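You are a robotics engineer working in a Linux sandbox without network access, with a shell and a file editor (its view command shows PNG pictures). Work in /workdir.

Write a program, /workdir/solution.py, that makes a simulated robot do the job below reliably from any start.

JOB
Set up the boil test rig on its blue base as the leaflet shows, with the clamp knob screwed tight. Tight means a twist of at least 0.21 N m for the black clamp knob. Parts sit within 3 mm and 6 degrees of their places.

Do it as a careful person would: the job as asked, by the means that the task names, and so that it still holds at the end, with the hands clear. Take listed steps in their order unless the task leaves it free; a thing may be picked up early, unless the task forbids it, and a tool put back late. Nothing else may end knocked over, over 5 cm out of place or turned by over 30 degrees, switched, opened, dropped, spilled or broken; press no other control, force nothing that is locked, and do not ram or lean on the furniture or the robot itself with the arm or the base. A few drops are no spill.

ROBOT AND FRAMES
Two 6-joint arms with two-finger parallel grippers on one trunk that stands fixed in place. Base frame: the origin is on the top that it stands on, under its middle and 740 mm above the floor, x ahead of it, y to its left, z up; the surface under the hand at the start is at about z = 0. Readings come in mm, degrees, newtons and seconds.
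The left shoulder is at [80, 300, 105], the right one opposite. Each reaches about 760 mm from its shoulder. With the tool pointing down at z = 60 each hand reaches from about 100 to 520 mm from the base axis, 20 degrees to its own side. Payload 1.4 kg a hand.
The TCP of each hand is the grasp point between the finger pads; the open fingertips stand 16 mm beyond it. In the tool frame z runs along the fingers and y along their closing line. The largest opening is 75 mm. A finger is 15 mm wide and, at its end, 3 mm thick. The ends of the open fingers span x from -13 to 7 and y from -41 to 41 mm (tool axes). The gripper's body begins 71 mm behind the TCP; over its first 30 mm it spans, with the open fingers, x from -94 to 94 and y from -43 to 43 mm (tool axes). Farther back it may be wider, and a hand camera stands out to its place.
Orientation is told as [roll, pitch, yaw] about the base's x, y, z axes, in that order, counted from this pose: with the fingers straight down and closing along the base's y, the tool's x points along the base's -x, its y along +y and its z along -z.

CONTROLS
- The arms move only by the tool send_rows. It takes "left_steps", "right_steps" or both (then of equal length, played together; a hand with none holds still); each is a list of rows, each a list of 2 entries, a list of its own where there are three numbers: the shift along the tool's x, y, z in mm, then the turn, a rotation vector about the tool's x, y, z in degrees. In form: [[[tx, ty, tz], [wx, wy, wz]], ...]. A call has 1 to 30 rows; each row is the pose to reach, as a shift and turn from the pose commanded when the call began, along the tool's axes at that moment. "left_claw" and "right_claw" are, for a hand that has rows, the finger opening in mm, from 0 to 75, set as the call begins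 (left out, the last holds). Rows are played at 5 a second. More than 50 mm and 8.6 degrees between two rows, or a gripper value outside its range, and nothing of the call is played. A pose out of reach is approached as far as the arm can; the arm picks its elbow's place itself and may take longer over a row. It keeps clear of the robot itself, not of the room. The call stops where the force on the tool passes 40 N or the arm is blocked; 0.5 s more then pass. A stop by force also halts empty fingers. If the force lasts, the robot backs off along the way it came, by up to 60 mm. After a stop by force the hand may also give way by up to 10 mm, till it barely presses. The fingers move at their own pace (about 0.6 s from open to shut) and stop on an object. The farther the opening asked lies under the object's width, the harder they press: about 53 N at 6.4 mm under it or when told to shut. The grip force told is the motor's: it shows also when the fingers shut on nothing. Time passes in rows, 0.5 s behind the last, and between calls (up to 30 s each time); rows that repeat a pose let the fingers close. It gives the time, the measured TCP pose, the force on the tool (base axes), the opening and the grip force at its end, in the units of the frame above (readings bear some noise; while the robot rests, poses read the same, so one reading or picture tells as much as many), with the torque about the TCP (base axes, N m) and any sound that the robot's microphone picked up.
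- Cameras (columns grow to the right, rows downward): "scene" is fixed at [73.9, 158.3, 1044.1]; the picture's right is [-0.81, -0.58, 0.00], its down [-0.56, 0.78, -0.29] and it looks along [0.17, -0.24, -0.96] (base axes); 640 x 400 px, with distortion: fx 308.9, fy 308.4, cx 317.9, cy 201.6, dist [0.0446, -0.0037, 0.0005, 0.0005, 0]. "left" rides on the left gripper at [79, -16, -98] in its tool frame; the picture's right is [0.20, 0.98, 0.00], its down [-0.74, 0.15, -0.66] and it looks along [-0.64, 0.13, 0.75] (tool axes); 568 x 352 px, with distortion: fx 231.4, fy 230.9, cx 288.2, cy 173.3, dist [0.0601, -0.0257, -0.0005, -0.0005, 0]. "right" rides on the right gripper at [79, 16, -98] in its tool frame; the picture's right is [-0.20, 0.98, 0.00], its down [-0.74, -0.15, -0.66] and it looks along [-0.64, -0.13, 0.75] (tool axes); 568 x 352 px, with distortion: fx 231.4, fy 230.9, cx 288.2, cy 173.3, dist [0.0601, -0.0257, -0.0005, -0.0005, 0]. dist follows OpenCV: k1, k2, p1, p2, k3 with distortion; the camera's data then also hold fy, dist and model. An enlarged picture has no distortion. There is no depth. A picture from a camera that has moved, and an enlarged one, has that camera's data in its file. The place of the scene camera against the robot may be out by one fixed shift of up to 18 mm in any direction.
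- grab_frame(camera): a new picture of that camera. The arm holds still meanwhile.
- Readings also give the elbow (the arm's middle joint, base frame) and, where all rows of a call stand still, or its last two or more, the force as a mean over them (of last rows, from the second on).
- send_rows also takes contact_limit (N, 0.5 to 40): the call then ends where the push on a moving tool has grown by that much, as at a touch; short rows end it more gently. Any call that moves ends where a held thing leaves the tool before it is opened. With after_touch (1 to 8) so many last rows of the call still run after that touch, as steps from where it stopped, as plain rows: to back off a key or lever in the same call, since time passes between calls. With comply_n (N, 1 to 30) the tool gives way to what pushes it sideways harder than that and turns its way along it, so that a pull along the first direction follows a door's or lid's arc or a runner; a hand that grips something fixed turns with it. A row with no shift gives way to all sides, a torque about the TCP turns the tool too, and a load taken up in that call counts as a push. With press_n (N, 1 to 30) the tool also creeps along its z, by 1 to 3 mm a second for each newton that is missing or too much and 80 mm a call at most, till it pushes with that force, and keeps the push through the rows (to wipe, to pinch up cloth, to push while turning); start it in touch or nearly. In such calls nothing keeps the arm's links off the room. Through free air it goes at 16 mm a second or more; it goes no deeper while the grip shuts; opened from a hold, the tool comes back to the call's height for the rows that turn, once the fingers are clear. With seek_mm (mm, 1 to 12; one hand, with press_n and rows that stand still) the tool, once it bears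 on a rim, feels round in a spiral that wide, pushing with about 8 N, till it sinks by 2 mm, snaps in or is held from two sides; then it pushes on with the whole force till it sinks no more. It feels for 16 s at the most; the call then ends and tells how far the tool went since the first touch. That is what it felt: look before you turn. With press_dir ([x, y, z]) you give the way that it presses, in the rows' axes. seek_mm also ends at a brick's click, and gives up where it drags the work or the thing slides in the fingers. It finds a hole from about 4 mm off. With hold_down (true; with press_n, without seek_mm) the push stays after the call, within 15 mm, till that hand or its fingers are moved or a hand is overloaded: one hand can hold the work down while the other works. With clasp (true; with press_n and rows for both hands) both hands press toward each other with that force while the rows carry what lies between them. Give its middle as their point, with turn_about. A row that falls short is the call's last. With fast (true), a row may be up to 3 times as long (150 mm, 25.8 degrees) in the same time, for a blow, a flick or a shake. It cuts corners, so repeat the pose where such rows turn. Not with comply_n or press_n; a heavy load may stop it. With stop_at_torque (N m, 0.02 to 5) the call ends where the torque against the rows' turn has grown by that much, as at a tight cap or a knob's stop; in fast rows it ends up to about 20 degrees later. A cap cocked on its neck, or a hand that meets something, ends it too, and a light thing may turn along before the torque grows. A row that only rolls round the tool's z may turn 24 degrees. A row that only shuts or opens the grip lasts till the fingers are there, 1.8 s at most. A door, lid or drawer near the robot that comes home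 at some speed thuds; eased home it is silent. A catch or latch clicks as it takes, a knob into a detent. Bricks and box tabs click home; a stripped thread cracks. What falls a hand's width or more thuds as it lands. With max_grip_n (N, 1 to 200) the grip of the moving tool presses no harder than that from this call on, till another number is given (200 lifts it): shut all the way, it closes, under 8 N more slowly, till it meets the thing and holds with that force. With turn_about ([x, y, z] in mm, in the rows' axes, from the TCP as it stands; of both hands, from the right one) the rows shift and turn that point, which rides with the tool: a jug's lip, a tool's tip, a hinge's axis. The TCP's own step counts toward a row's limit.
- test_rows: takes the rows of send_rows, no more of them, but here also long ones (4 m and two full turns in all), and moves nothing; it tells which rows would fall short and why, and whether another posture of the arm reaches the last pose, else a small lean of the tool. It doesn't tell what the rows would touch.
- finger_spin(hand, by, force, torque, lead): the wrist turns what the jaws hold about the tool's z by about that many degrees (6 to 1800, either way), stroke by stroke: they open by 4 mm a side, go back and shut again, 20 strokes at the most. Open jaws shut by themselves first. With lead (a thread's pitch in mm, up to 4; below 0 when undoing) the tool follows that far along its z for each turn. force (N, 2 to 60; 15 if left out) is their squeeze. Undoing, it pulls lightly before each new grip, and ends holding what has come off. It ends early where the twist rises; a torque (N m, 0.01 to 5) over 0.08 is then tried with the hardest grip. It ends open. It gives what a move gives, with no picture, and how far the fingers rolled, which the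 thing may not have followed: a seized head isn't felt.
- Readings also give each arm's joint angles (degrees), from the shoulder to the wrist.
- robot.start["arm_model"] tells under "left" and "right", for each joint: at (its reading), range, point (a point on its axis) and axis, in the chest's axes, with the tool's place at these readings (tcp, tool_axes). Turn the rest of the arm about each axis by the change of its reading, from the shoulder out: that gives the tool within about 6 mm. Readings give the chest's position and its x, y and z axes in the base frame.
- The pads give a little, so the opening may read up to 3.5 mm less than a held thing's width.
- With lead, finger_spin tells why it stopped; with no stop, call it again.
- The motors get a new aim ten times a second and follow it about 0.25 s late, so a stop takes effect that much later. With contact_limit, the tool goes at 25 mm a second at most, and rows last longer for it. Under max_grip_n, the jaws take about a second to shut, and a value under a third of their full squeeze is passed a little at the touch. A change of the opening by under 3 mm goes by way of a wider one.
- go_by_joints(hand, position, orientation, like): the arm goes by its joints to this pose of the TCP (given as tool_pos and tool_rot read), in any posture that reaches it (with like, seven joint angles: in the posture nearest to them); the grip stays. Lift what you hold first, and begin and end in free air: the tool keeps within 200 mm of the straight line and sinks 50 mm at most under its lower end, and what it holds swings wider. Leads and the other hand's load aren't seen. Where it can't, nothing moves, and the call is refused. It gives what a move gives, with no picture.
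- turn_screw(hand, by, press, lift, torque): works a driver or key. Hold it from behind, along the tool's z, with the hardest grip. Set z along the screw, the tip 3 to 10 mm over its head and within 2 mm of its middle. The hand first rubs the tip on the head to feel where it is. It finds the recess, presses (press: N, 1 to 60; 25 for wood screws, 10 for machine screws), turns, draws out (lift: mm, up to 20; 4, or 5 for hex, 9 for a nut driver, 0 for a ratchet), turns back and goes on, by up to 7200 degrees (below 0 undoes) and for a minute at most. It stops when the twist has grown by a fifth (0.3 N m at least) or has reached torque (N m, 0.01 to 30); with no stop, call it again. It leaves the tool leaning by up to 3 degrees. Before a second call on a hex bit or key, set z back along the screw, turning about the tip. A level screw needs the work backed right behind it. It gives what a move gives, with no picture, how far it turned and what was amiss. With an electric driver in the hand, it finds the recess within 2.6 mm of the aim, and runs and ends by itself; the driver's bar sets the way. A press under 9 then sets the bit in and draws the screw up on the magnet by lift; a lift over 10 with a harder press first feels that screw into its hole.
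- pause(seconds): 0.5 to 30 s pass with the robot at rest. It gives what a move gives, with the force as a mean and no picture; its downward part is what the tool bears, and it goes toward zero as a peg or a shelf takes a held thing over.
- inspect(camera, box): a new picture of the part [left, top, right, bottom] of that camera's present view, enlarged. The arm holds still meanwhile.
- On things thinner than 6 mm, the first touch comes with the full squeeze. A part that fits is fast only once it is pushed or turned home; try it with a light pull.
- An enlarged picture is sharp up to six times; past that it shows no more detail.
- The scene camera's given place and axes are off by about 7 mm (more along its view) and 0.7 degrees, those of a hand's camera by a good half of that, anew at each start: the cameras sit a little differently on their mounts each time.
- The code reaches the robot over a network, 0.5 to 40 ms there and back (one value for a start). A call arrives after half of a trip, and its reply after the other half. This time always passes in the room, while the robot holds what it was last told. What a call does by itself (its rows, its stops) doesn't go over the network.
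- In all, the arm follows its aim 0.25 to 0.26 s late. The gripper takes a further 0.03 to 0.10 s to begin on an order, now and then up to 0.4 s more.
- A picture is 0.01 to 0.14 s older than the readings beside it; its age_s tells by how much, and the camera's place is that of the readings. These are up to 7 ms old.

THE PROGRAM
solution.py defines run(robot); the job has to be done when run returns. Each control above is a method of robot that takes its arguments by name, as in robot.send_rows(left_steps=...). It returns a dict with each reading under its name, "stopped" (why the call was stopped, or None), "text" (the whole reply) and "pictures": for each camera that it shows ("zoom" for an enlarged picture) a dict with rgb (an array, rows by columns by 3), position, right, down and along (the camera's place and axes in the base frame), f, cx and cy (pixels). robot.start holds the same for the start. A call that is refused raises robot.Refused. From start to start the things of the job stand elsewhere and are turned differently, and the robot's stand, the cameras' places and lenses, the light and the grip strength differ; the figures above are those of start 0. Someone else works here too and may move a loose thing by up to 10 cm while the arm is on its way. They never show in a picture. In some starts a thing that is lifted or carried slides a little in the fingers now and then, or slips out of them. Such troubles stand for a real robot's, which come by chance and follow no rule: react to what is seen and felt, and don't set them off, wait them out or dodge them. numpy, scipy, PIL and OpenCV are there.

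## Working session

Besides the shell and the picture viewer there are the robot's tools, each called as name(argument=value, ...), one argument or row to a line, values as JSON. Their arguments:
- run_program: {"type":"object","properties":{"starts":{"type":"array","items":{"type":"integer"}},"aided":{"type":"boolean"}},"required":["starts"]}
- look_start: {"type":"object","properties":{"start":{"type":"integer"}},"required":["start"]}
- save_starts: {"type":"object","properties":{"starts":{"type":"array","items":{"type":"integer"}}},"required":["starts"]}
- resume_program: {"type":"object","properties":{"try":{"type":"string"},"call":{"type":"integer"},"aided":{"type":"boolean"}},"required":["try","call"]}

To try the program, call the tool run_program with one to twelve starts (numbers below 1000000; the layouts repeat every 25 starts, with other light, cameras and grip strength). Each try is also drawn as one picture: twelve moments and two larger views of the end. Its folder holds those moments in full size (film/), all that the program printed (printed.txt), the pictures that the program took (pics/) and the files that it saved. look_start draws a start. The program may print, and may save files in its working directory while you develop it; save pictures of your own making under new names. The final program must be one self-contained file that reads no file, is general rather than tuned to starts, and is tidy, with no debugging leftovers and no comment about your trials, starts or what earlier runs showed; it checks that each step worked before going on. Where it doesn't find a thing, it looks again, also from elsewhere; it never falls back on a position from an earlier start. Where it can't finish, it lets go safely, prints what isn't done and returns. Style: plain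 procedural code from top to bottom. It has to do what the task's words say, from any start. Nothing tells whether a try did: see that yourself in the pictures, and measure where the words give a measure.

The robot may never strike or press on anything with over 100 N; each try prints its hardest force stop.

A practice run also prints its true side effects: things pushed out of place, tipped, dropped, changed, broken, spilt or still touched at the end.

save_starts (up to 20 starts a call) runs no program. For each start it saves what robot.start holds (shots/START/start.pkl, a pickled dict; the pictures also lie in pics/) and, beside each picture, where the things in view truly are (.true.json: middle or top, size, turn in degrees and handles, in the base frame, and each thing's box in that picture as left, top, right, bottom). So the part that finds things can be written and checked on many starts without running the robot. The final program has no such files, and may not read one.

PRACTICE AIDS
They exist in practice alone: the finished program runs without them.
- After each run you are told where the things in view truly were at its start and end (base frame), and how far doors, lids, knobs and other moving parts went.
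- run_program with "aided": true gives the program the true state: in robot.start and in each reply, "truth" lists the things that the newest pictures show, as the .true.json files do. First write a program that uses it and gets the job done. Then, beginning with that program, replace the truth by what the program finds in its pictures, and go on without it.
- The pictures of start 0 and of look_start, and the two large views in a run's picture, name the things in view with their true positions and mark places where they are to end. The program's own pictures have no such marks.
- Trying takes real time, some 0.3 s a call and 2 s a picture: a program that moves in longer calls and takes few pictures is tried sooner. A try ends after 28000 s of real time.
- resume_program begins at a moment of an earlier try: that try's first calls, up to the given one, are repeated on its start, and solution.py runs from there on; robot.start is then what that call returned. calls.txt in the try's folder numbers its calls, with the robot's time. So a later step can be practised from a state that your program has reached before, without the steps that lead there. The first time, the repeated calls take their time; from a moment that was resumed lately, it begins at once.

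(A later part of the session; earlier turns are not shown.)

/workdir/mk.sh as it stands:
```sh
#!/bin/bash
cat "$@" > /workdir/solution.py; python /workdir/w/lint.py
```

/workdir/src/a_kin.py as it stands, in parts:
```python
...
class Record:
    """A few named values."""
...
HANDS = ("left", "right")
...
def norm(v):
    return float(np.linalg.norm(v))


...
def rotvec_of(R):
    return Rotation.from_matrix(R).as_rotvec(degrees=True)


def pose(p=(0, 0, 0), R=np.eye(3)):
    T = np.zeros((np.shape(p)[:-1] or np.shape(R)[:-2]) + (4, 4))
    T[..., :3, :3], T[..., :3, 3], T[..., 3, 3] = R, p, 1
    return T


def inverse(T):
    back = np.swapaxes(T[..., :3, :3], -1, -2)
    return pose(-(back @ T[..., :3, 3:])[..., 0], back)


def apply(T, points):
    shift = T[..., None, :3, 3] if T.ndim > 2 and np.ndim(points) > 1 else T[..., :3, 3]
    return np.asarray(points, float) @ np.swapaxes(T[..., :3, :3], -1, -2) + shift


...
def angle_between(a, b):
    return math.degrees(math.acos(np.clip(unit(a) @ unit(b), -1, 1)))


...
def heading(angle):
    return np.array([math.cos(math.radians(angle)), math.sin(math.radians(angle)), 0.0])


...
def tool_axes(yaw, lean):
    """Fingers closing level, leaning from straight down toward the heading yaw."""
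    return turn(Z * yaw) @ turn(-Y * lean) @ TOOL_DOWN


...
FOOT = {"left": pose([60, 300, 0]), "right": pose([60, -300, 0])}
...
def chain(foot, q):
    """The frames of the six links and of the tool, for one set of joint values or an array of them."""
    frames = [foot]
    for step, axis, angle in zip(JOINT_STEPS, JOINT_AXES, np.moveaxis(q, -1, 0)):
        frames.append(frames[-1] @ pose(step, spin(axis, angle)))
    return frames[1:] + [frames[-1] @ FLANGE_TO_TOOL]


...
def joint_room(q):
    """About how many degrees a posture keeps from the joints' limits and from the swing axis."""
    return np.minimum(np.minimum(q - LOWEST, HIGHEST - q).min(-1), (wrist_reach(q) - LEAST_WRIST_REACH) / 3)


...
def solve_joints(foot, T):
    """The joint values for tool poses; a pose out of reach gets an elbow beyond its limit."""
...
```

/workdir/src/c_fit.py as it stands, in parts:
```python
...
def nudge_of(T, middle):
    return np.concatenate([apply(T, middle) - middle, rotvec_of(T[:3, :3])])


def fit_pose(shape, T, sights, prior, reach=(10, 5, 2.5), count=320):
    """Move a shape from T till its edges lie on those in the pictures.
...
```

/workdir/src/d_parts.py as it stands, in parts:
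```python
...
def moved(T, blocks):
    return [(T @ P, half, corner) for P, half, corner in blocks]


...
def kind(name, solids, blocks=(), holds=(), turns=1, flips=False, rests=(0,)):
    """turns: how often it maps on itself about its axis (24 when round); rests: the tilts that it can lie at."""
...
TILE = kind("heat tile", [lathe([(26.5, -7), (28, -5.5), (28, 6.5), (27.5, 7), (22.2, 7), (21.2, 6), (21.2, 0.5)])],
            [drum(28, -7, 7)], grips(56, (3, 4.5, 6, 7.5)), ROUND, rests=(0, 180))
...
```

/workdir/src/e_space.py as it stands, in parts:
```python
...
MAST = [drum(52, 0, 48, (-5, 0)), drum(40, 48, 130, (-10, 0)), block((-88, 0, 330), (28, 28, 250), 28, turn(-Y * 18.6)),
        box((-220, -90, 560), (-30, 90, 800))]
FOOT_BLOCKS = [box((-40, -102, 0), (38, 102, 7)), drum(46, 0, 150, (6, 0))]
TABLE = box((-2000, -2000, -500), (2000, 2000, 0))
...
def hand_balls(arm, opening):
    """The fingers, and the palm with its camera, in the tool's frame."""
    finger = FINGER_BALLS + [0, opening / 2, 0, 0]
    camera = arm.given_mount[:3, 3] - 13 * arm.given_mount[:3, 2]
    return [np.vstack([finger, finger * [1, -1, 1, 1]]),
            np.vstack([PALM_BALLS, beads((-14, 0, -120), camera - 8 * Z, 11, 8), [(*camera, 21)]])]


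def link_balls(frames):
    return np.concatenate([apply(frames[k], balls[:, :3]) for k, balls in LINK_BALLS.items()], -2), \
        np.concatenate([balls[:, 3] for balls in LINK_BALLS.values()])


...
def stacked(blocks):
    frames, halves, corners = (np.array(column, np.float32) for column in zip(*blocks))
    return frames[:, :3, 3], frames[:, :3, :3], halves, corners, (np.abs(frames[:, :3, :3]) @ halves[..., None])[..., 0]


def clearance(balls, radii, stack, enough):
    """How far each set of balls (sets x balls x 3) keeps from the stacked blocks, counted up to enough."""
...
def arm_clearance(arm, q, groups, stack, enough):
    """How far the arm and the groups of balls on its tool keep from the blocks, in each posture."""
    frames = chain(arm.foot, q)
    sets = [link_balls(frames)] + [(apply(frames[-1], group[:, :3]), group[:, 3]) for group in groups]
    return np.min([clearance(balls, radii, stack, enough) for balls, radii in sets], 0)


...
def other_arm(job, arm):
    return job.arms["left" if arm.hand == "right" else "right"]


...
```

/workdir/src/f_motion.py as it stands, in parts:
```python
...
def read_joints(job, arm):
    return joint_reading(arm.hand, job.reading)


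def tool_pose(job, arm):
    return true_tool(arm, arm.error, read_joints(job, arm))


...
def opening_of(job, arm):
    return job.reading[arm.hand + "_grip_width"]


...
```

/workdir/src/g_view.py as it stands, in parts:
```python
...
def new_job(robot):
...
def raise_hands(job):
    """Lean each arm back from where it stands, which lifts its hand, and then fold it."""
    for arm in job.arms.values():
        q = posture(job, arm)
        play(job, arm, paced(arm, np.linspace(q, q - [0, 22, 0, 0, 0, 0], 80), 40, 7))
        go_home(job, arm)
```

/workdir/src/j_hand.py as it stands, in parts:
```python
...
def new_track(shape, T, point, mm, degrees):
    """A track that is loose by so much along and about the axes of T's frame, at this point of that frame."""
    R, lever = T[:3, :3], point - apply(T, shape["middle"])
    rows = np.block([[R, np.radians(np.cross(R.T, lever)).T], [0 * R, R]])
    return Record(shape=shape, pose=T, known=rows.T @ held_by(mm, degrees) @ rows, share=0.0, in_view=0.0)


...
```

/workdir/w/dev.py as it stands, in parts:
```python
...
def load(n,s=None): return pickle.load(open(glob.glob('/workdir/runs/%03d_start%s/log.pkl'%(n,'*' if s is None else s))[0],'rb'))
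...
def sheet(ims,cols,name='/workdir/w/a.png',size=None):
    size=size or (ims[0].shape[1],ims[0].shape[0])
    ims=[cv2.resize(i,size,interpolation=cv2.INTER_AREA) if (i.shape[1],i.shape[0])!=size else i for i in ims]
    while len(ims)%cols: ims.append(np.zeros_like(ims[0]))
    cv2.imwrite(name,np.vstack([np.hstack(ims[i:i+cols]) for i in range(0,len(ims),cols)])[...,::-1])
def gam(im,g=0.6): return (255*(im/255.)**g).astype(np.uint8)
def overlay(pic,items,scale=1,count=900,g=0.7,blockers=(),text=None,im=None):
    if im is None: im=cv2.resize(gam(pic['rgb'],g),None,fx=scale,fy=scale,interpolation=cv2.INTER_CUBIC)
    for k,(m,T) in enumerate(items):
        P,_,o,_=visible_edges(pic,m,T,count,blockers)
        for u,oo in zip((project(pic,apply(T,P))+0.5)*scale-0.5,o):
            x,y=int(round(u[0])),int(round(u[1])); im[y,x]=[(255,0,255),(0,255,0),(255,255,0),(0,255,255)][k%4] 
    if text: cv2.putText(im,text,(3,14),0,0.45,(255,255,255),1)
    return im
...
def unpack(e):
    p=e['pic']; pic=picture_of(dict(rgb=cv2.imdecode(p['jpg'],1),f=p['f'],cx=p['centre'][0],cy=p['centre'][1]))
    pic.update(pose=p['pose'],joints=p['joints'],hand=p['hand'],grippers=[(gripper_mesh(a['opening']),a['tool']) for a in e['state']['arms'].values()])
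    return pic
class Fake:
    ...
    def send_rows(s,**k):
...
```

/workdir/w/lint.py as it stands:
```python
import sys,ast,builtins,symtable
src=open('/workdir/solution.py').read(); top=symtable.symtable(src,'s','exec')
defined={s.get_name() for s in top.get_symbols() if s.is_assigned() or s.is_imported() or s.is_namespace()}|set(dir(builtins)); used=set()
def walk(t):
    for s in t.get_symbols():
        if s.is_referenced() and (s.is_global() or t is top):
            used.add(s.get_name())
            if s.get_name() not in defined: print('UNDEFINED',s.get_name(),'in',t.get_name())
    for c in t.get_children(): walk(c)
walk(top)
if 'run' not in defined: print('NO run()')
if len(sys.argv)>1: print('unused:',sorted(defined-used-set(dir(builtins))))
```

View /workdir/runs/021_start5/film.png

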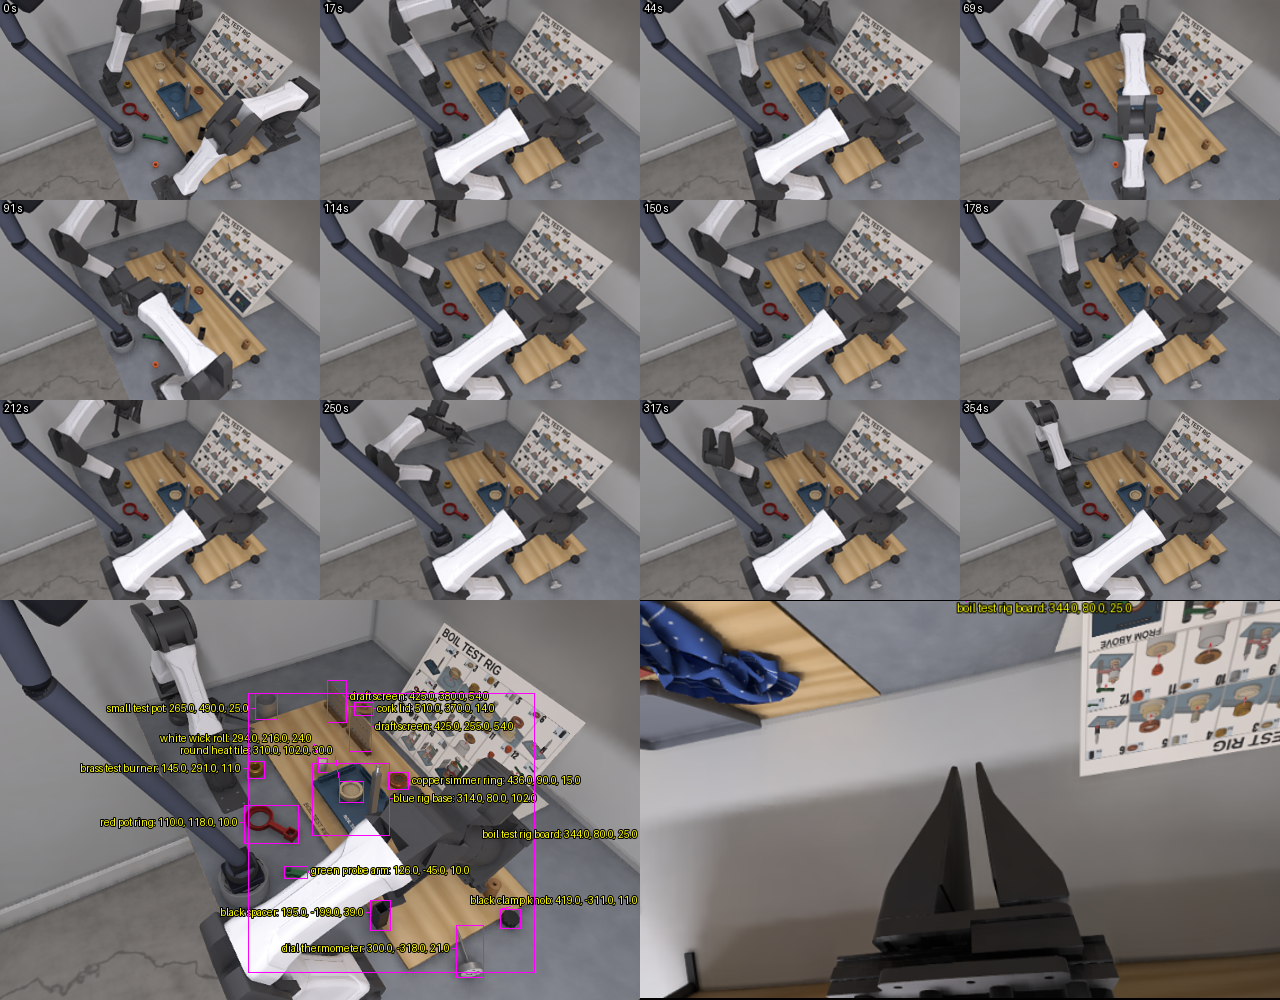

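```bash
cd /workdir && grep -l test_rows exp/*.py; grep -h -i -m3 "short\|reach" runs/00[1-6]_*/printed.txt | cut -c1-400 | head -12
cat > exp/log.py <<'E'

# ---- development logging (not part of the final program)
import pickle, time, traceback, os, sys
np.set_printoptions(precision=2,suppress=True,linewidth=200)
LOG=[]
def keep(tag,**kw): LOG.append(dict(tag=tag,**kw))
def pack(pic):
    p={k:v for k,v in pic.items() if k in('f','centre','size','pose','joints')}
    p['jpg']=cv2.imencode('.jpg',pic['rgb'],[cv2.IMWRITE_JPEG_QUALITY,97,cv2.IMWRITE_JPEG_SAMPLING_FACTOR,cv2.IMWRITE_JPEG_SAMPLING_FACTOR_444])[1]; p['hand']=pic['arm'].hand
    return p
def state(job):
    return dict(time=job.reading['time'],things=[(t.kind.name,t.pose,t.held,t.seated) for t in job.things],
      arms={h:dict(error=a.error,given_mount=a.given_mount,tool=tool_pose(job,a),opening=opening_of(job,a),hold=a.hold,aim=a.aim,home=a.home,load=a.load and job.things.index(a.load)) for h,a in job.arms.items()})
def slim(r): return {k:v for k,v in r.items() if k not in('text','pictures')}
_look=look
def look(job,arm,*a,**k):
    p=_look(job,arm,*a,**k); keep('pic',by=sys._getframe(1).f_code.co_name,pic=pack(p),state=state(job),reading=slim(job.reading)); p['n']=len(LOG)-1; return p
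_play=play
def play(job,arm,aims,*a,**k):
    done=_play(job,arm,aims,*a,**k); f=sys._getframe(1); by=[]
    while f and len(by)<4: by.append(f.f_code.co_name); f=f.f_back
    keep('play',by=by,hand=arm.hand,aims=aims,args=a,kw=k,reading=slim(job.reading),text=job.reading['text'],tool=tool_pose(job,arm))
    if not done: print('  STOP',job.reading['time'],by[:3],job.reading['stopped'])
    return done
def save(): pickle.dump(LOG,open('log.pkl','wb'))
E
cat > exp/wrap.py <<'E'
def run(robot):
    try: run2(robot)
    except Trouble as t: print('GAVE UP',t)
    except Exception: print(''.join(traceback.format_exc().splitlines(True)[-7:]))
    finally: save()
E
cat > exp/e13.py <<'E'
def run2(robot):
    job=new_job(robot); raise_hands(job); dice=np.random.default_rng(int(robot.start['left_tool_pos'][0]*10))
    for n in range(500):
        arm=job.arms[HANDS[n%2]]
        while True:
            r,a=dice.uniform(20,260),dice.uniform(-130,130)
            T=pose(arm.foot[:3,3]+r*heading(a)+Z*dice.uniform(5,120),tool_axes(a+dice.uniform(-130,130),dice.uniform(-50,70)))
            q=solve_joints(arm.foot,T)
            if joint_room(q)>2 and arm_clearance(arm,q[None],hand_balls(arm,10),stacked([TABLE]),10)[0]>-5: break
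        mid=np.array([q[0],0,0,q[3]*.5,q[4]*.5,q[5]]); 
        path=np.vstack([np.linspace(arm.aim,mid,5)[1:],mid+(q-mid)*(1-np.linspace(1,0,27)[1:,None]**1.6)])
        poses=chain(arm.foot,np.vstack([arm.aim,path]))[-1]
        rows=[[s[:3,3].tolist(),rotvec_of(s[:3,:3]).tolist()] for s in inverse(poses[0])@poses[1:]]
        try: r=robot.test_rows(**{arm.hand+'_steps':rows})
        except robot.Refused as e: r={'text':'REF '+str(e)}
        keep('test',hand=arm.hand,path=path,text=r['text'],keys=list(r),other=other_arm(job,arm).aim,mount=arm.given_mount)
        if n<4: print(r['text'][:500])
E
./mk.sh src/[a-j]_*.py exp/log.py exp/wrap.py exp/e13.py
```

```text
(no output)
```

run_program(
  starts=[5],
)

```text
start 5: the program ran to its end; ended at 20 s after 504 calls; force stops 0; side effects: none; picture: runs/022_start5/film.png
truly, at the start (base frame, mm): round heat tile middle [350.0, 331.0, 16.0], turned 80.0 degrees; brass test burner middle [145.0, 291.0, 11.0], turned 88.0 degrees; white wick roll middle [294.0, 216.0, 24.0], turned -25.0 degrees; copper simmer ring middle [436.0, 90.0, 15.0], turned -110.0 degrees; black spacer middle [195.0, -199.0, 39.0], turned 1.0 degrees; black spacer middle [294.0, -132.0, 39.0], turned -131.0 degrees; red pot ring middle [110.0, 118.0, 10.0], turned -62.0 degrees; small test pot middle [265.0, 490.0, 25.0], turned 175.0 degrees; cork lid middle [510.0, 370.0, 14.0], turned -56.0 degrees; orange probe bung middle [73.0, -153.0, 9.0], turned 37.0 degrees; green probe arm middle [126.0, -45.0, 10.0], turned -42.0 degrees; dial thermometer middle [300.0, -318.0, 21.0], turned -21.0 degrees; draft screen middle [425.0, 255.0, 54.0], turned -90.0 degrees; draft screen middle [425.0, 380.0, 54.0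], turned -90.0 degrees; black clamp knob middle [419.0, -311.0, 11.0], turned 154.0 degrees; boil test rig board middle [344.0, 80.0, 25.0], turned -90.0 degrees
truly, at the end (base frame, mm): round heat tile middle [350.0, 331.0, 16.0], turned 80.0 degrees; brass test burner middle [145.0, 291.0, 11.0], turned 88.0 degrees; white wick roll middle [294.0, 216.0, 24.0], turned -25.0 degrees; copper simmer ring middle [436.0, 90.0, 15.0], turned -110.0 degrees; black spacer middle [195.0, -199.0, 39.0], turned 1.0 degrees; red pot ring middle [110.0, 118.0, 10.0], turned -62.0 degrees; small test pot middle [265.0, 490.0, 25.0], turned 175.0 degrees; cork lid middle [510.0, 370.0, 14.0], turned -56.0 degrees; green probe arm middle [126.0, -45.0, 10.0], turned -42.0 degrees; dial thermometer middle [300.0, -318.0, 21.0], turned -21.0 degrees; draft screen middle [425.0, 255.0, 54.0], turned -90.0 degrees; draft screen middle [425.0, 380.0, 54.0], turned -90.0 degrees; black clamp knob middle [419.0, -311.0, 11.0], turned 154.0 degrees; blue rig base middle [314.0, 80.0, 102.0], turned -90.0 degrees; boil test rig board middle [344.0, 80.0, 25.0], turned -90.0 degrees
left hand would fall short: row 28, 29, 30 (row 28: the arm would meet the robot's body; short by 4.0 mm and 1.0 degrees; no clear posture reaches the last pose from here; it does with the tool turned by [-13.0, -8.0, 1.0] degrees about the base axes)
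right hand would fall short: row 24, 25, 26, 27, 28, 29, 30 (row 24: the arm would meet the robot's body; short by 12.0 mm and 2.0 degrees; no clear posture reaches the last pose from here)
every row is in reach
every row is in reach
```

```bash
cd /workdir/w && cat > v32.py <<'E'
exec(open('dev.py').read())
import re,collections
L=load(22,5)
print(collections.Counter(re.sub(r'[-\d.]+','#',re.search(r'\((.*?);',e['text']).group(1)) if '(' in e['text'] else e['text'][:40] for e in L if e['tag']=='test'))
B=[]
for e in L:
    if e['tag']!='test': continue
    m=re.search(r'row (\d+): the arm would meet the robot.s body; short by ([\d.]+) mm',e['text'])
    if m: B.append((e['hand'],e['path'],int(m.group(1)),float(m.group(2)),e['mount']))
    elif 'every' in e['text']: B.append((e['hand'],e['path'],31,0,e['mount']))
pickle.dump(B,open('selfc.pkl','wb'))
for h,p,k,s,M in B[:70]:
    if k>30: continue
    q=p[k-1]; F=chain(FOOT[h],q); arm=Record(given_mount=M)
    f,palm=hand_balls(arm,75)
    out=[]
    sh=F[1]; up=[(sh@pose((0,0,130)),np.array([1,1,130.]),1)]
    for name,g in (('fing',f),('palm',palm[:-9]),('stalk',palm[-9:-1]),('cam',palm[-1:]),('wrist',None)):
        if g is None: P,r=link_balls(F); P,r=P[-4:],r[-4:]
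        else: P,r=apply(F[-1],g[:,:3]),g[:,3]
        out.append(name+' '+' '.join('%4.0f'%clearance(P[None],r,stacked(b),99)[0] for b in (moved(FOOT[h],FOOT_BLOCKS[:1]),moved(FOOT[h],FOOT_BLOCKS[1:]),up,MAST)))
    print(h[0],k,s,np.round(q).astype(int),' | '.join(out))
E
python v32.py
```

```text
Counter({'every row is in reach': 283, "row #: the arm would meet the robot's body": 200, 'row #: joint # at its end (# is at the shoulder)': 17})
l 28 4.0 [ 78 -16  43  67   0   0] fing   49   79   99   99 | palm   99   76   99   99 | stalk   99   24   43   99 | cam   99    6   30   99 | wrist   99   99   99   99
r 24 12.0 [-87 -35  55  69  -9  65] fing   39    7   39   99 | palm   94   16   50   99 | stalk   99   62   99   99 | cam   99   91   99   99 | wrist   99   66   99   99
l 4 14.0 [-110    0    0   39   -2   11] fing   99   99   99   13 | palm   99   99   99  -15 | stalk   99   99   99   -6 | cam   99   99   99   -9 | wrist   99   99   99  -15
l 22 8.0 [-80 -10  42  78   4  -7] fing   52   27   67   61 | palm   99   50   80   66 | stalk   99   57   50   99 | cam   99   40   37   99 | wrist   99   99   99   70
l 20 8.0 [ 33 -37  52  66  -2  32] fing   53   18   52   99 | palm   99   19   52   99 | stalk   99   13   52   99 | cam   99   -3   41   99 | wrist   99   74   99   99
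l 8 14.0 [-106   -3    8   44  -10   67] fing   99   99   99  -12 | palm   99   99   99  -13 | stalk   99   99   99   44 | cam   99   99   99   99 | wrist   99   99   99    0
r 4 21.0 [111   0   0  34  -5 -68] fing   99   99   99   17 | palm   99   99   99  -19 | stalk   99   99   99   25 | cam   99   99   99   75 | wrist   99   99   99  -18
l 24 4.0 [ 61 -31  49  71  -3  42] fing   50   17   49   99 | palm   99   22   56   99 | stalk   99   44   81   99 | cam   99   31   69   99 | wrist   99   89   99   99
r 4 172.0 [124   0   0  33   2  -8] fing   99   99   99   30 | palm   99   99   99  -29 | stalk   99   99   99    1 | cam   99   99   99   19 | wrist   99   99   99  -52
l 4 123.0 [-115    0    0   17   -2   -7] fing   99   99   99   59 | palm   99   99   99  -30 | stalk   99   99   99  -11 | cam   99   99   99    0 | wrist   99   99   99  -33
r 4 16.0 [108   0   0  37   1  -2] fing   99   99   99   20 | palm   99   99   99   -2 | stalk   99   99   99   -9 | cam   99   99   99  -17 | wrist   99   99   99   -3
l 21 11.0 [-76 -36  53  53   5  28] fing   58   71   97   62 | palm   99   66   95   60 | stalk   99   -1   46   99 | cam   99   -9   34   99 | wrist   99   90   99   99
l 29 5.0 [103 -16  45  66   6 -47] fing   37   54   79   99 | palm   99   61   86   99 | stalk   99   94   99   99 | cam   99   86   99   99 | wrist   99   99   99   99
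r 20 11.0 [ 91 -15  51  65  21 -35] fing   31   33   60   93 | palm   77   39   67   81 | stalk   99   46   79   99 | cam   99   33   69   99 | wrist   99   94   99   37
l 22 15.0 [ 82 -17  51  62   4 -14] fing   12   50   85   99 | palm   80   55   80   99 | stalk   99   11   55   99 | cam   99   -2   43   99 | wrist   99   96   99   99
r 20 6.0 [ -1 -33  47  72   4 -25] fing   72   22   56   99 | palm   99   20   61   99 | stalk   99   37   46   99 | cam   99   19   34   99 | wrist   99   91   99   99
l 4 230.0 [-129    0    0   19   -3  -22] fing   99   99   99   54 | palm   99   99   99  -11 | stalk   99   99   99   37 | cam   99   99   99   98 | wrist   99   99   99  -34
l 27 8.0 [-39 -11  46  62  -3  18] fing   49   67   99   99 | palm   98   71   99   99 | stalk   99   11   48   99 | cam   99   -4   36   99 | wrist   99   99   99   99
r 30 3.0 [-33 -27  62  65  57 102] fing   45   31   67   99 | palm   65   33   65   99 | stalk   92   62   94   99 | cam   78   73   99   99 | wrist   99   39   86   99
l 7 9.0 [-101   -6   10   22  -20  -41] fing   99   99   99   73 | palm   99   99   99   39 | stalk   99   99   99  -17 | cam   99   99   99  -18 | wrist   99   99   99   34
r 24 9.0 [ 52 -47  51  78 -38 -85] fing   68    3   46   99 | palm   99    5   49   99 | stalk   99   29   78   99 | cam   99   27   67   99 | wrist   99   71   99   99
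l 26 4.0 [ -9 -28  48  77   3 -14] fing   59    8   46   99 | palm   99   13   54   99 | stalk   99   40   51   99 | cam   99   25   39   99 | wrist   99   84   99   99
r 24 12.0 [-63 -49  70  22  -5  -6] fing   99   99   99   99 | palm   99   55   99   99 | stalk   51   11   52   99 | cam   36    7   50   99 | wrist   99   53   95   99
r 9 27.0 [ 84  -1  15  34 -15  67] fing   99   99   99   57 | palm   99   99   99   56 | stalk   99   99   99  -11 | cam   99   99   99  -21 | wrist   99   99   99   99
l 4 152.0 [-130    0    0   31  -22   60] fing   99   99   99   31 | palm   99   99   99   -6 | stalk   99   99   99  -36 | cam   99   99   99   -7 | wrist   99   99   99  -21
r 23 3.0 [-111  -37   57   73  -48 -104] fing   50   18   50   99 | palm   88   23   54   99 | stalk   80   58   85   99 | cam   62   60   87   99 | wrist   99   52   96   99
l 25 6.0 [-42 -52  53  61  43  55] fing   99   44   90   99 | palm   99   39   87   99 | stalk   99   10   48   99 | cam   95    0   35   99 | wrist   99   78   99   99
r 29 4.0 [-36 -41  47  76 -16 -61] fing   81   -0   46   99 | palm   99    6   55   99 | stalk   99   47   95   99 | cam   99   35   83   99 | wrist   99   91   99   99
l 18 12.0 [-79  -9  33  53   8 -58] fing   99   99   99    0 | palm   99   99   99   22 | stalk   99   99   99   46 | cam   99   99   99   34 | wrist   99   99   99   99
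r 24 11.0 [  8  -7  45  62   4 -13] fing   74   63   99   99 | palm   99   73   99   99 | stalk   99   12   44   99 | cam   99   -4   32   99 | wrist   99   99   99   99
l 25 12.0 [ -9 -32  49  72  -3  42] fing   60    6   40   99 | palm   99   10   49   99 | stalk   99   40   79   99 | cam   99   26   67   99 | wrist   99   82   99   99
l 4 245.0 [-136    0    0   31   -3   19] fing   99   99   99   60 | palm   99   99   99   34 | stalk   99   99   99   57 | cam   99   99   99   49 | wrist   99   99   99   14
```

```bash
cd /workdir/w && cat > v33.py <<'E'
exec(open('dev.py').read())
B=pickle.load(open('selfc.pkl','rb'))
Q=[];Yl=[];H=[];M={}
for h,p,k,s,m in B:
    M[h]=m
    for j in range(max(0,k-4),min(k,30)):
        if j>=4 or j==k-1: Q.append(p[j]); Yl.append(j==k-1); H.append(h)
Q=np.array(Q);Yl=np.array(Yl);H=np.array(H)
names=['fing','palm','motor','stalk','cam','wrist']; bodies=['plate','drum','upper','mast']
D=np.zeros((len(Q),6,4)); W={}
for i,(q,h) in enumerate(zip(Q,H)):
    F=chain(FOOT[h],q); f,palm=hand_balls(Record(given_mount=M[h]),75)
    up=[(F[1]@pose((0,0,130)),np.array([1,1,130.]),1)]
    for a,g in enumerate((f,palm[:-13],palm[-13:-9],palm[-9:-1],palm[-1:],None)):
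        if g is None: P,r=link_balls(F); P,r=P[-4:],r[-4:]
        else: P,r=apply(F[-1],g[:,:3]),g[:,3]
        D[i,a]=[clearance(P[None],r,stacked(b),120)[0] for b in (moved(FOOT[h],FOOT_BLOCKS[:1]),moved(FOOT[h],FOOT_BLOCKS[1:]),up,MAST)]
np.savez('selfc.npz',Q=Q,Y=Yl,D=D,H=H)
print(len(Q),Yl.sum())
print('least distances seen while free'); print(np.round(np.sort(D[~Yl],0)[0])); print(np.round(np.sort(D[~Yl],0)[3]))
th=np.sort(D[~Yl],0)[1]
ex=(D<th).any((1,2))
print('explained',ex[Yl].mean())
for i in np.flatnonzero(Yl&~ex):
    m=D[i]-th; a,b=np.unravel_index(m.argmin(),m.shape)
    if m.min()>8: print(H[i][0],np.round(Q[i]),names[a],bodies[b],round(m.min()),np.round(chain(FOOT[H[i]],Q[i])[-1][:3,3]))
E
python v33.py
```

```text
1496 200
least distances seen while free
[[ -5.  -3.  42.  -8.]
 [ 24.   5.  47.  -9.]
 [ 73.  18.  70.  -3.]
 [ 13.  -2.  39. -18.]
 [  0. -14.  26. -12.]
 [113.   9.  52.  -6.]]
[[  0.  -1.  47.  -6.]
 [ 48.   8.  52.  -2.]
 [ 79.  24.  76.   8.]
 [ 20.   3.  40.  -8.]
 [  8.  -6.  27.  -9.]
 [117.  15.  65.   3.]]
explained 0.6
```

```bash
cd /workdir/w && cat > v34.py <<'E'
exec(open('dev.py').read())
d=np.load('selfc.npz'); Q,Yl,D,H=d['Q'],d['Y'],d['D'],d['H']
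names=['fing','palm','motor','stalk','cam','wrist']; bodies=['plate','drum','upper','mast']
th=np.sort(D[~Yl],0)[2]; th[1:3,0]=-9; th[5,0]=-9; th[2,2]=60
m=(D-th).reshape(len(D),-1).min(1)
print(np.percentile(m[Yl],[10,25,50,75,90,95]), np.percentile(m[~Yl],[1,5,10,25,50]))
for i in np.flatnonzero(Yl&(m>7)):
    a,b=np.unravel_index((D[i]-th).argmin(),th.shape); F=chain(FOOT[H[i]],Q[i])
    print(H[i][0],np.round(Q[i]).astype(int),names[a],bodies[b],round(m[i]),'tcp',np.round(F[-1][:3,3]).astype(int),'cam',np.round(apply(F[-1],[88,-16 if H[i]=='left' else 16,-108])).astype(int),'back',np.round(apply(F[-1],[-95,0,-70])).astype(int))
E
python v34.py
```

```text
[-28.52  -9.49  -2.39   4.81  11.05  17.97] [-1.9   2.43  6.15 16.33 34.5 ]
l [-80 -10  42  78   4  -7] stalk upper 10 tcp [ 59 208  76] cam [ 33 246 209] back [ 96 101 108]
l [103 -16  45  66   6 -47] fing upper 33 tcp [ 76 448  58] cam [147 425 177] back [-14 498 116]
r [ 91 -15  51  65  21 -35] fing upper 14 tcp [ 141 -192   56] cam [ 139 -249  184] back [  64 -108   85]
r [-33 -27  62  65  57 102] palm upper 16 tcp [  90 -457   50] cam [ 190 -360   34] back [  95 -451  167]
r [-63 -49  70  22  -5  -6] stalk drum 8 tcp [ 170 -488   52] cam [ 102 -365   61] back [ 179 -498  170]
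l [-42 -52  53  61  43  55] stalk drum 7 tcp [104 142 118] cam [131 279 119] back [ 96 136 235]
l [-136    0    0   31   -3   19] wrist mast 11 tcp [-245  -31  271] cam [-141   60  251] back [-260    3  383]
r [ 55 -35  56  60  -5 -43] fing upper 9 tcp [ 146 -206   44] cam [ 141 -313  135] back [ 129 -126  129]
r [-86   0  43  66  10 -17] stalk upper 14 tcp [  26 -426   36] cam [  32 -376  167] back [  73 -529   67]
r [-53 -12  44  74   7 -21] stalk upper 9 tcp [  93 -403   67] cam [  57 -361  196] back [ 189 -459  105]
l [107  11  38  72  11 -10] fing plate 18 tcp [ 63 426  40] cam [ 78 415 179] back [  1 526  48]
r [-124    1   42   74   -3    5] stalk upper 11 tcp [  17 -388   53] cam [  46 -375  189] back [ -58 -478   72]
l [ 16 -52  55  60  26  49] stalk drum 7 tcp [207 296  89] cam [ 90 365 123] back [229 267 202]
r [-68 -32  54  60   1  26] stalk drum 16 tcp [ 123 -408   50] cam [ 140 -307  145] back [ 114 -492  132]
l [-53 -18  53  66   5 -15] cam drum 11 tcp [ 94 214  39] cam [ 34 244 163] back [180 151  90]
r [66  9 33 80  1 -1] cam upper 19 tcp [ 112 -194   66] cam [  91 -202  205] back [158 -86  74]
r [138   0   0  37   4 -21] wrist mast 27 tcp [-240    9  251] cam [-130  -78  248] back [-267  -20  363]
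l [-142    0    0   42  -11  -73] wrist mast 53 tcp [-292   37  256] cam [-301  168  307] back [-209    6  334]
r [ -2   3  48  61  11 -21] stalk upper 10 tcp [ 166 -350   14] cam [ 125 -345  148] back [ 273 -308   39]
l [-69 -16  52  62 -10  47] fing upper 14 tcp [158 213  35] cam [170 276 160] back [110 116  82]
l [ 51 -36  54  68 -34 -89] fing upper 8 tcp [101 440  65] cam [212 366 107] back [ 65 460 176]
r [102   0   0  26  -5  76] stalk mast 11 tcp [-96 150 316] cam [-152   29  362] back [  9 126 363]
r [-92   2  39  75   2  -3] cam upper 7 tcp [  48 -408   58] cam [  65 -376  193] back [  50 -524   79]
l [ 88 -24  54  57   0 -33] fing plate 16 tcp [ 88 433  34] cam [147 358 138] back [ 41 510 110]
r [ 42  11  40  76 -13  14] fing drum 19 tcp [  97 -204   51] cam [  93 -191  191] back [ 205 -155   45]
l [-42 -36  54  47  15  31] stalk drum 8 tcp [182 164  64] cam [134 284 118] back [192 114 171]
l [  0 -55  60  53  62  56] stalk upper 9 tcp [192 171 128] cam [141 296  89] back [181 196 243]
l [ 92 -11  46  64  11 -36] fing plate 31 tcp [113 435  51] cam [157 393 177] back [ 43 518  97]
r [ 58 -26  49  71  -5  23] palm upper 7 tcp [  85 -202   65] cam [  16 -237  182] back [ 170 -147  125]
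l [ 33 -38  60  35  16  24] stalk upper 7 tcp [246 387  54] cam [113 360  89] back [282 389 166]
r [ 35 -40  59  36   4   8] stalk upper 8 tcp [ 231 -187   64] cam [ 104 -233  101] back [ 265 -173  177]
l [ 37 -21  53  63 -18  49] fing upper 14 tcp [104 436  53] cam [ 45 417 179] back [211 404  92]
r [ 76 -55  71  11 -29 -14] fing mast 19 tcp [ 47 -55 106] cam [  73 -187   68] back [ 55 -79 221]
r [ 93 -21  26  51   3  20] fing mast 7 tcp [ 37 -28 163] cam [  -6 -153  209] back [ 65  10 271]
l [ 77   0  39  71 -13  27] fing plate 40 tcp [ 36 445  57] cam [ 25 403 190] back [115 529  84]
r [-97 -31  49  67 -10  46] fing upper 13 tcp [ 105 -431   78] cam [ 166 -378  192] back [  19 -482  140]
r [-101  -10   53   63  -25   40] fing upper 18 tcp [ 134 -424   47] cam [ 154 -407  185] back [  34 -485   64]
r [142   0   0  27  11  49] wrist mast 50 tcp [-312  -14  293] cam [-290 -152  293] back [-242    3  386]
```

```bash
cd /workdir/w && cat > v35.py <<'E'
exec(open('dev.py').read())
from scipy.optimize import minimize, least_squares
d=np.load('selfc.npz'); Q,Yl,D,H=d['Q'],d['Y'],d['D'],d['H']
B=pickle.load(open('selfc.pkl','rb')); M={b[0]:b[4] for b in B}
use_=(D[:,:,3].min(1)>45)&(np.abs(Q[:,0])<125); Q,Yl,H=Q[use_],Yl[use_],H[use_]
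print(len(Q),Yl.sum())
P=[];PU=[]
for q,h in zip(Q,H):
    F=chain(np.eye(4),q); f,palm=hand_balls(Record(given_mount=M[h]),75); g=np.vstack([f,palm]); p,r=link_balls(F)
    w=np.vstack([apply(F[-1],g[:,:3]),p[-4:]]); P.append(w); PU.append([apply(inverse(F[0]),w),apply(inverse(F[1]),w)])
R=np.r_[g[:,3],r[-4:]]; G=np.r_[[0]*len(f),[1]*(len(palm)-13),[2]*4,[3]*8,4,[5]*4]
P=np.array(P);PU=np.array(PU)
def seg(p,a,b):
    t=np.clip((p-a)@(b-a)/((b-a)@(b-a)),0,1); return np.linalg.norm(p-a-t[...,None]*(b-a),axis=-1)
def model(x):
    ex=R+np.r_[0,x[:5]][G]
    return np.stack([(seg(P,np.array([x[5],-x[6],x[7]]),np.array([x[5],x[6],x[7]]))-x[8]-ex).min(1),
      (seg(PU[:,0],np.array([x[9],0,x[10]]),np.array([x[11],0,x[12]]))-x[13]-ex).min(1),
      (seg(PU[:,1],np.array([x[14],0,x[15]]),np.array([x[16],0,x[17]]))-x[18]-ex).min(1)],1)
x0=np.array([0,0,0,0,0, 0,90,20,45, 5,60,15,105,50, 0,0,0,264,45.])
def res(x):
    m=model(x).min(1); return np.r_[np.where(Yl,np.maximum(m+1,0),np.maximum(1-m,0)),(x-x0)/15]
x=least_squares(res,x0,diff_step=None,x_scale=10,loss='soft_l1',f_scale=2).x
print(np.round(x,1)); m=model(x)
print(np.percentile(m.min(1)[Yl],[10,50,75,90,95,100]),np.percentile(m.min(1)[~Yl],[0,1,5,10]),np.bincount(m.argmin(1)[Yl]))
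E
python v35.py
```

```text
1266 117
[ -1.8  -0.   -9.6  -6.9  -0.    8.1  78.8  38.2  34.1 -14.8  63.5  12.1 104.6  52.   -9.2   2.5 -58.3 259.7  56.6]
[-8.8  -3.05 -0.81  1.24  2.1   4.66] [-4.72 -0.66  1.79  4.28] [34  0 83]
```

```bash
cd /workdir/w && cat > v31.py <<'E'
exec(open('dev.py').read())
ims=[]
L=load(21,0); e=L[77]; p=L[e['n']]; pic=unpack(p); T=e['pose']
for mm in (5,8):
    tr=new_track(TILE.shape,T,apply(T,TILE.middle),(4,4,2),(5,5,6))
    per=pic['f']/norm(T[:3,3]-pic['pose'][:3,3])
    fit=fit_pose(tr.shape,T,[(pic,pic['pose'],pic['grippers'])],tr.known,np.geomspace(mm*per,2,4),400)
    print(per,fit.share,nudge_of(inverse(T)@fit.pose,np.zeros(3)),angle_between(T[:3,2],Z),angle_between(fit.pose[:3,2],Z))
im=overlay(pic,[(TILE.shape,inverse(pic['pose'])@fit.pose)],3,count=500)[150:850,400:1200]
ims=[im,cv2.resize(gam(pic['rgb'],.7),None,fx=3,fy=3,interpolation=cv2.INTER_CUBIC)[150:850,400:1200]]
sheet(ims,2)
E
python v31.py; cd ..; cat > exp/e14.py <<'E'
def run2(robot):
    job=new_job(robot); raise_hands(job); arm=job.arms['left']
    def show(tag): print(tag,'aim',arm.aim,'read',read_joints(job,arm),job.reading['stopped'],'|',job.reading['text'][:job.reading['text'].find('time')][:300])
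    for goal in (np.array([15.7,-27.3,58,72.4,3,-26.6]),np.array([10,0,0,96.,0,0])):
        q=arm.aim.copy(); path=np.linspace(q,goal,20)[1:]
        poses=chain(arm.foot,np.vstack([q,path]))[-1]
        rows=[[s[:3,3].tolist(),rotvec_of(s[:3,:3]).tolist()] for s in inverse(poses[0])@poses[1:]]
        job.reading=robot.send_rows(left_steps=rows); arm.aim=goal; show('in'); print(job.reading['text'][-500:])
        job.reading=robot.send_rows(left_steps=[[[0,0,0],[0,0,0]]]*3); show('still')
        arm.aim=read_joints(job,arm)
        play(job,arm,np.linspace(arm.aim,arm.home,20)); show('home')
E
./mk.sh src/[a-j]_*.py exp/log.py exp/wrap.py exp/e14.py
```

```text
2.8197627145563176 0.4330970867495742 [-0.81  1.54 -1.57  5.82 -1.12  0.66] 9.904823905643621 4.291452342708418
2.8197627145563176 0.43362389533090145 [-0.8   1.55 -1.56  5.78 -0.96  0.93] 9.904823905643621 4.283295474044812
```

View /workdir/w/a.png

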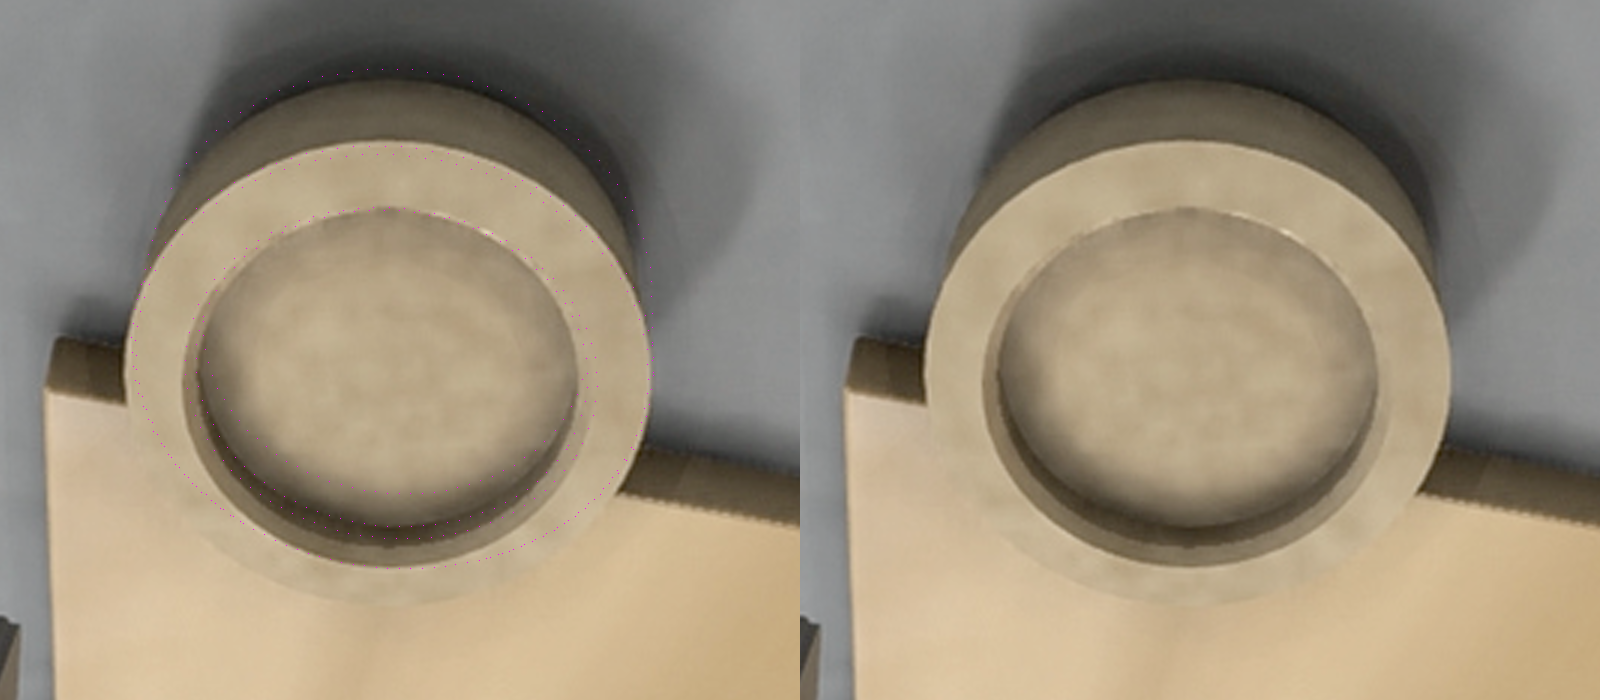

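run_program(
  starts=[5],
)

```text
start 5: the program ran to its end; ended at 26 s after 10 calls; force stops 0; side effects: none; picture: runs/023_start5/film.png
truly, at the start (base frame, mm): round heat tile middle [350.0, 331.0, 16.0], turned 80.0 degrees; brass test burner middle [145.0, 291.0, 11.0], turned 88.0 degrees; white wick roll middle [294.0, 216.0, 24.0], turned -25.0 degrees; copper simmer ring middle [436.0, 90.0, 15.0], turned -110.0 degrees; black spacer middle [195.0, -199.0, 39.0], turned 1.0 degrees; black spacer middle [294.0, -132.0, 39.0], turned -131.0 degrees; red pot ring middle [110.0, 118.0, 10.0], turned -62.0 degrees; small test pot middle [265.0, 490.0, 25.0], turned 175.0 degrees; cork lid middle [510.0, 370.0, 14.0], turned -56.0 degrees; orange probe bung middle [73.0, -153.0, 9.0], turned 37.0 degrees; green probe arm middle [126.0, -45.0, 10.0], turned -42.0 degrees; dial thermometer middle [300.0, -318.0, 21.0], turned -21.0 degrees; draft screen middle [425.0, 255.0, 54.0], turned -90.0 degrees; draft screen middle [425.0, 380.0, 54.0], turned -90.0 degrees; black clamp knob middle [419.0, -311.0, 11.0], turned 154.0 degrees; boil test rig board middle [344.0, 80.0, 25.0], turned -90.0 degrees
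truly, at the end (base frame, mm): round heat tile middle [350.0, 331.0, 16.0], turned 80.0 degrees; brass test burner middle [151.0, 228.0, 11.0], turned 89.0 degrees; white wick roll middle [294.0, 216.0, 24.0], turned -25.0 degrees; copper simmer ring middle [436.0, 90.0, 15.0], turned -110.0 degrees; black spacer middle [195.0, -199.0, 39.0], turned 1.0 degrees; red pot ring middle [110.0, 118.0, 10.0], turned -62.0 degrees; small test pot middle [265.0, 490.0, 25.0], turned 175.0 degrees; cork lid middle [510.0, 370.0, 14.0], turned -56.0 degrees; green probe arm middle [126.0, -45.0, 10.0], turned -42.0 degrees; dial thermometer middle [300.0, -318.0, 21.0], turned -21.0 degrees; draft screen middle [425.0, 255.0, 54.0], turned -90.0 degrees; draft screen middle [425.0, 380.0, 54.0], turned -90.0 degrees; black clamp knob middle [419.0, -311.0, 11.0], turned 154.0 degrees; blue rig base middle [314.0, 80.0, 102.0], turned -90.0 degrees; boil test rig board middle [344.0, 80.0, 25.0], turned -90.0 degrees
in aim [ 15.7 -27.3  58.   72.4   3.  -26.6] read [ 13.4 -29.3  50.8  71.2   2.1 -22.5] None | 
 the robot's body; short by 14.0 mm and 4.0 degrees)
right_tool_pos: [271.2, -319.4, 283.2]
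right_tool_rot: [-0.5, -48.4, -4.6]
right_wrist_force: [-1.0, 0.0, 0.1]
right_torque: [0.0, 0.01, -0.02]
right_grip_width: 75.1
right_grip_force: 0.1
right_joint angles: [-5.1, -36.0, 0.0, 101.2, 66.5, 90.2, -0.3]
right_elbow: [-75.6, -287.7, 320.3]
left joints allow a turn about the tool's z of: [10.0, 0.0]
chest position: [0.0, -0.0, 104.9]
chest axes: [[1.0, 0.0, 0.0], [0.0, 1.0, 0.0], [0.0, 0.0, 1.0]]
still aim [ 15.7 -27.3  58.   72.4   3.  -26.6] read [ 13.4 -29.3  50.8  71.2   2.1 -22.5] None | 
home aim [  5. -36.  12.  66.   0.   0.] read [  6.  -35.8  12.5  66.5   0.9  -0.8] None | 
in aim [10.  0.  0. 96.  0.  0.] read [ 9.4 -9.4  3.8 87.4  1.  -0.1] None | 
 at the shoulder); short by 3.0 mm and 3.0 degrees)
right_tool_pos: [271.4, -319.3, 283.3]
right_tool_rot: [-0.4, -48.4, -4.7]
right_wrist_force: [0.6, 0.0, 0.6]
right_torque: [0.0, 0.06, -0.01]
right_grip_width: 75.1
right_grip_force: 0.1
right_joint angles: [-5.1, -36.0, 0.0, 101.2, 66.4, 90.2, -0.3]
right_elbow: [-75.6, -288.4, 318.0]
left joints allow a turn about the tool's z of: [70.0, -70.0]
chest position: [0.0, -0.0, 104.9]
chest axes: [[1.0, 0.0, 0.0], [0.0, 1.0, 0.0], [0.0, 0.0, 1.0]]
still aim [10.  0.  0. 96.  0.  0.] read [ 9.4 -9.4  3.8 87.5  1.  -0.1] None | 
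home aim [  5. -36.  12.  66.   0.   0.] read [  4.9 -35.8  11.8  67.3  -0.1  -0.1] None |
```

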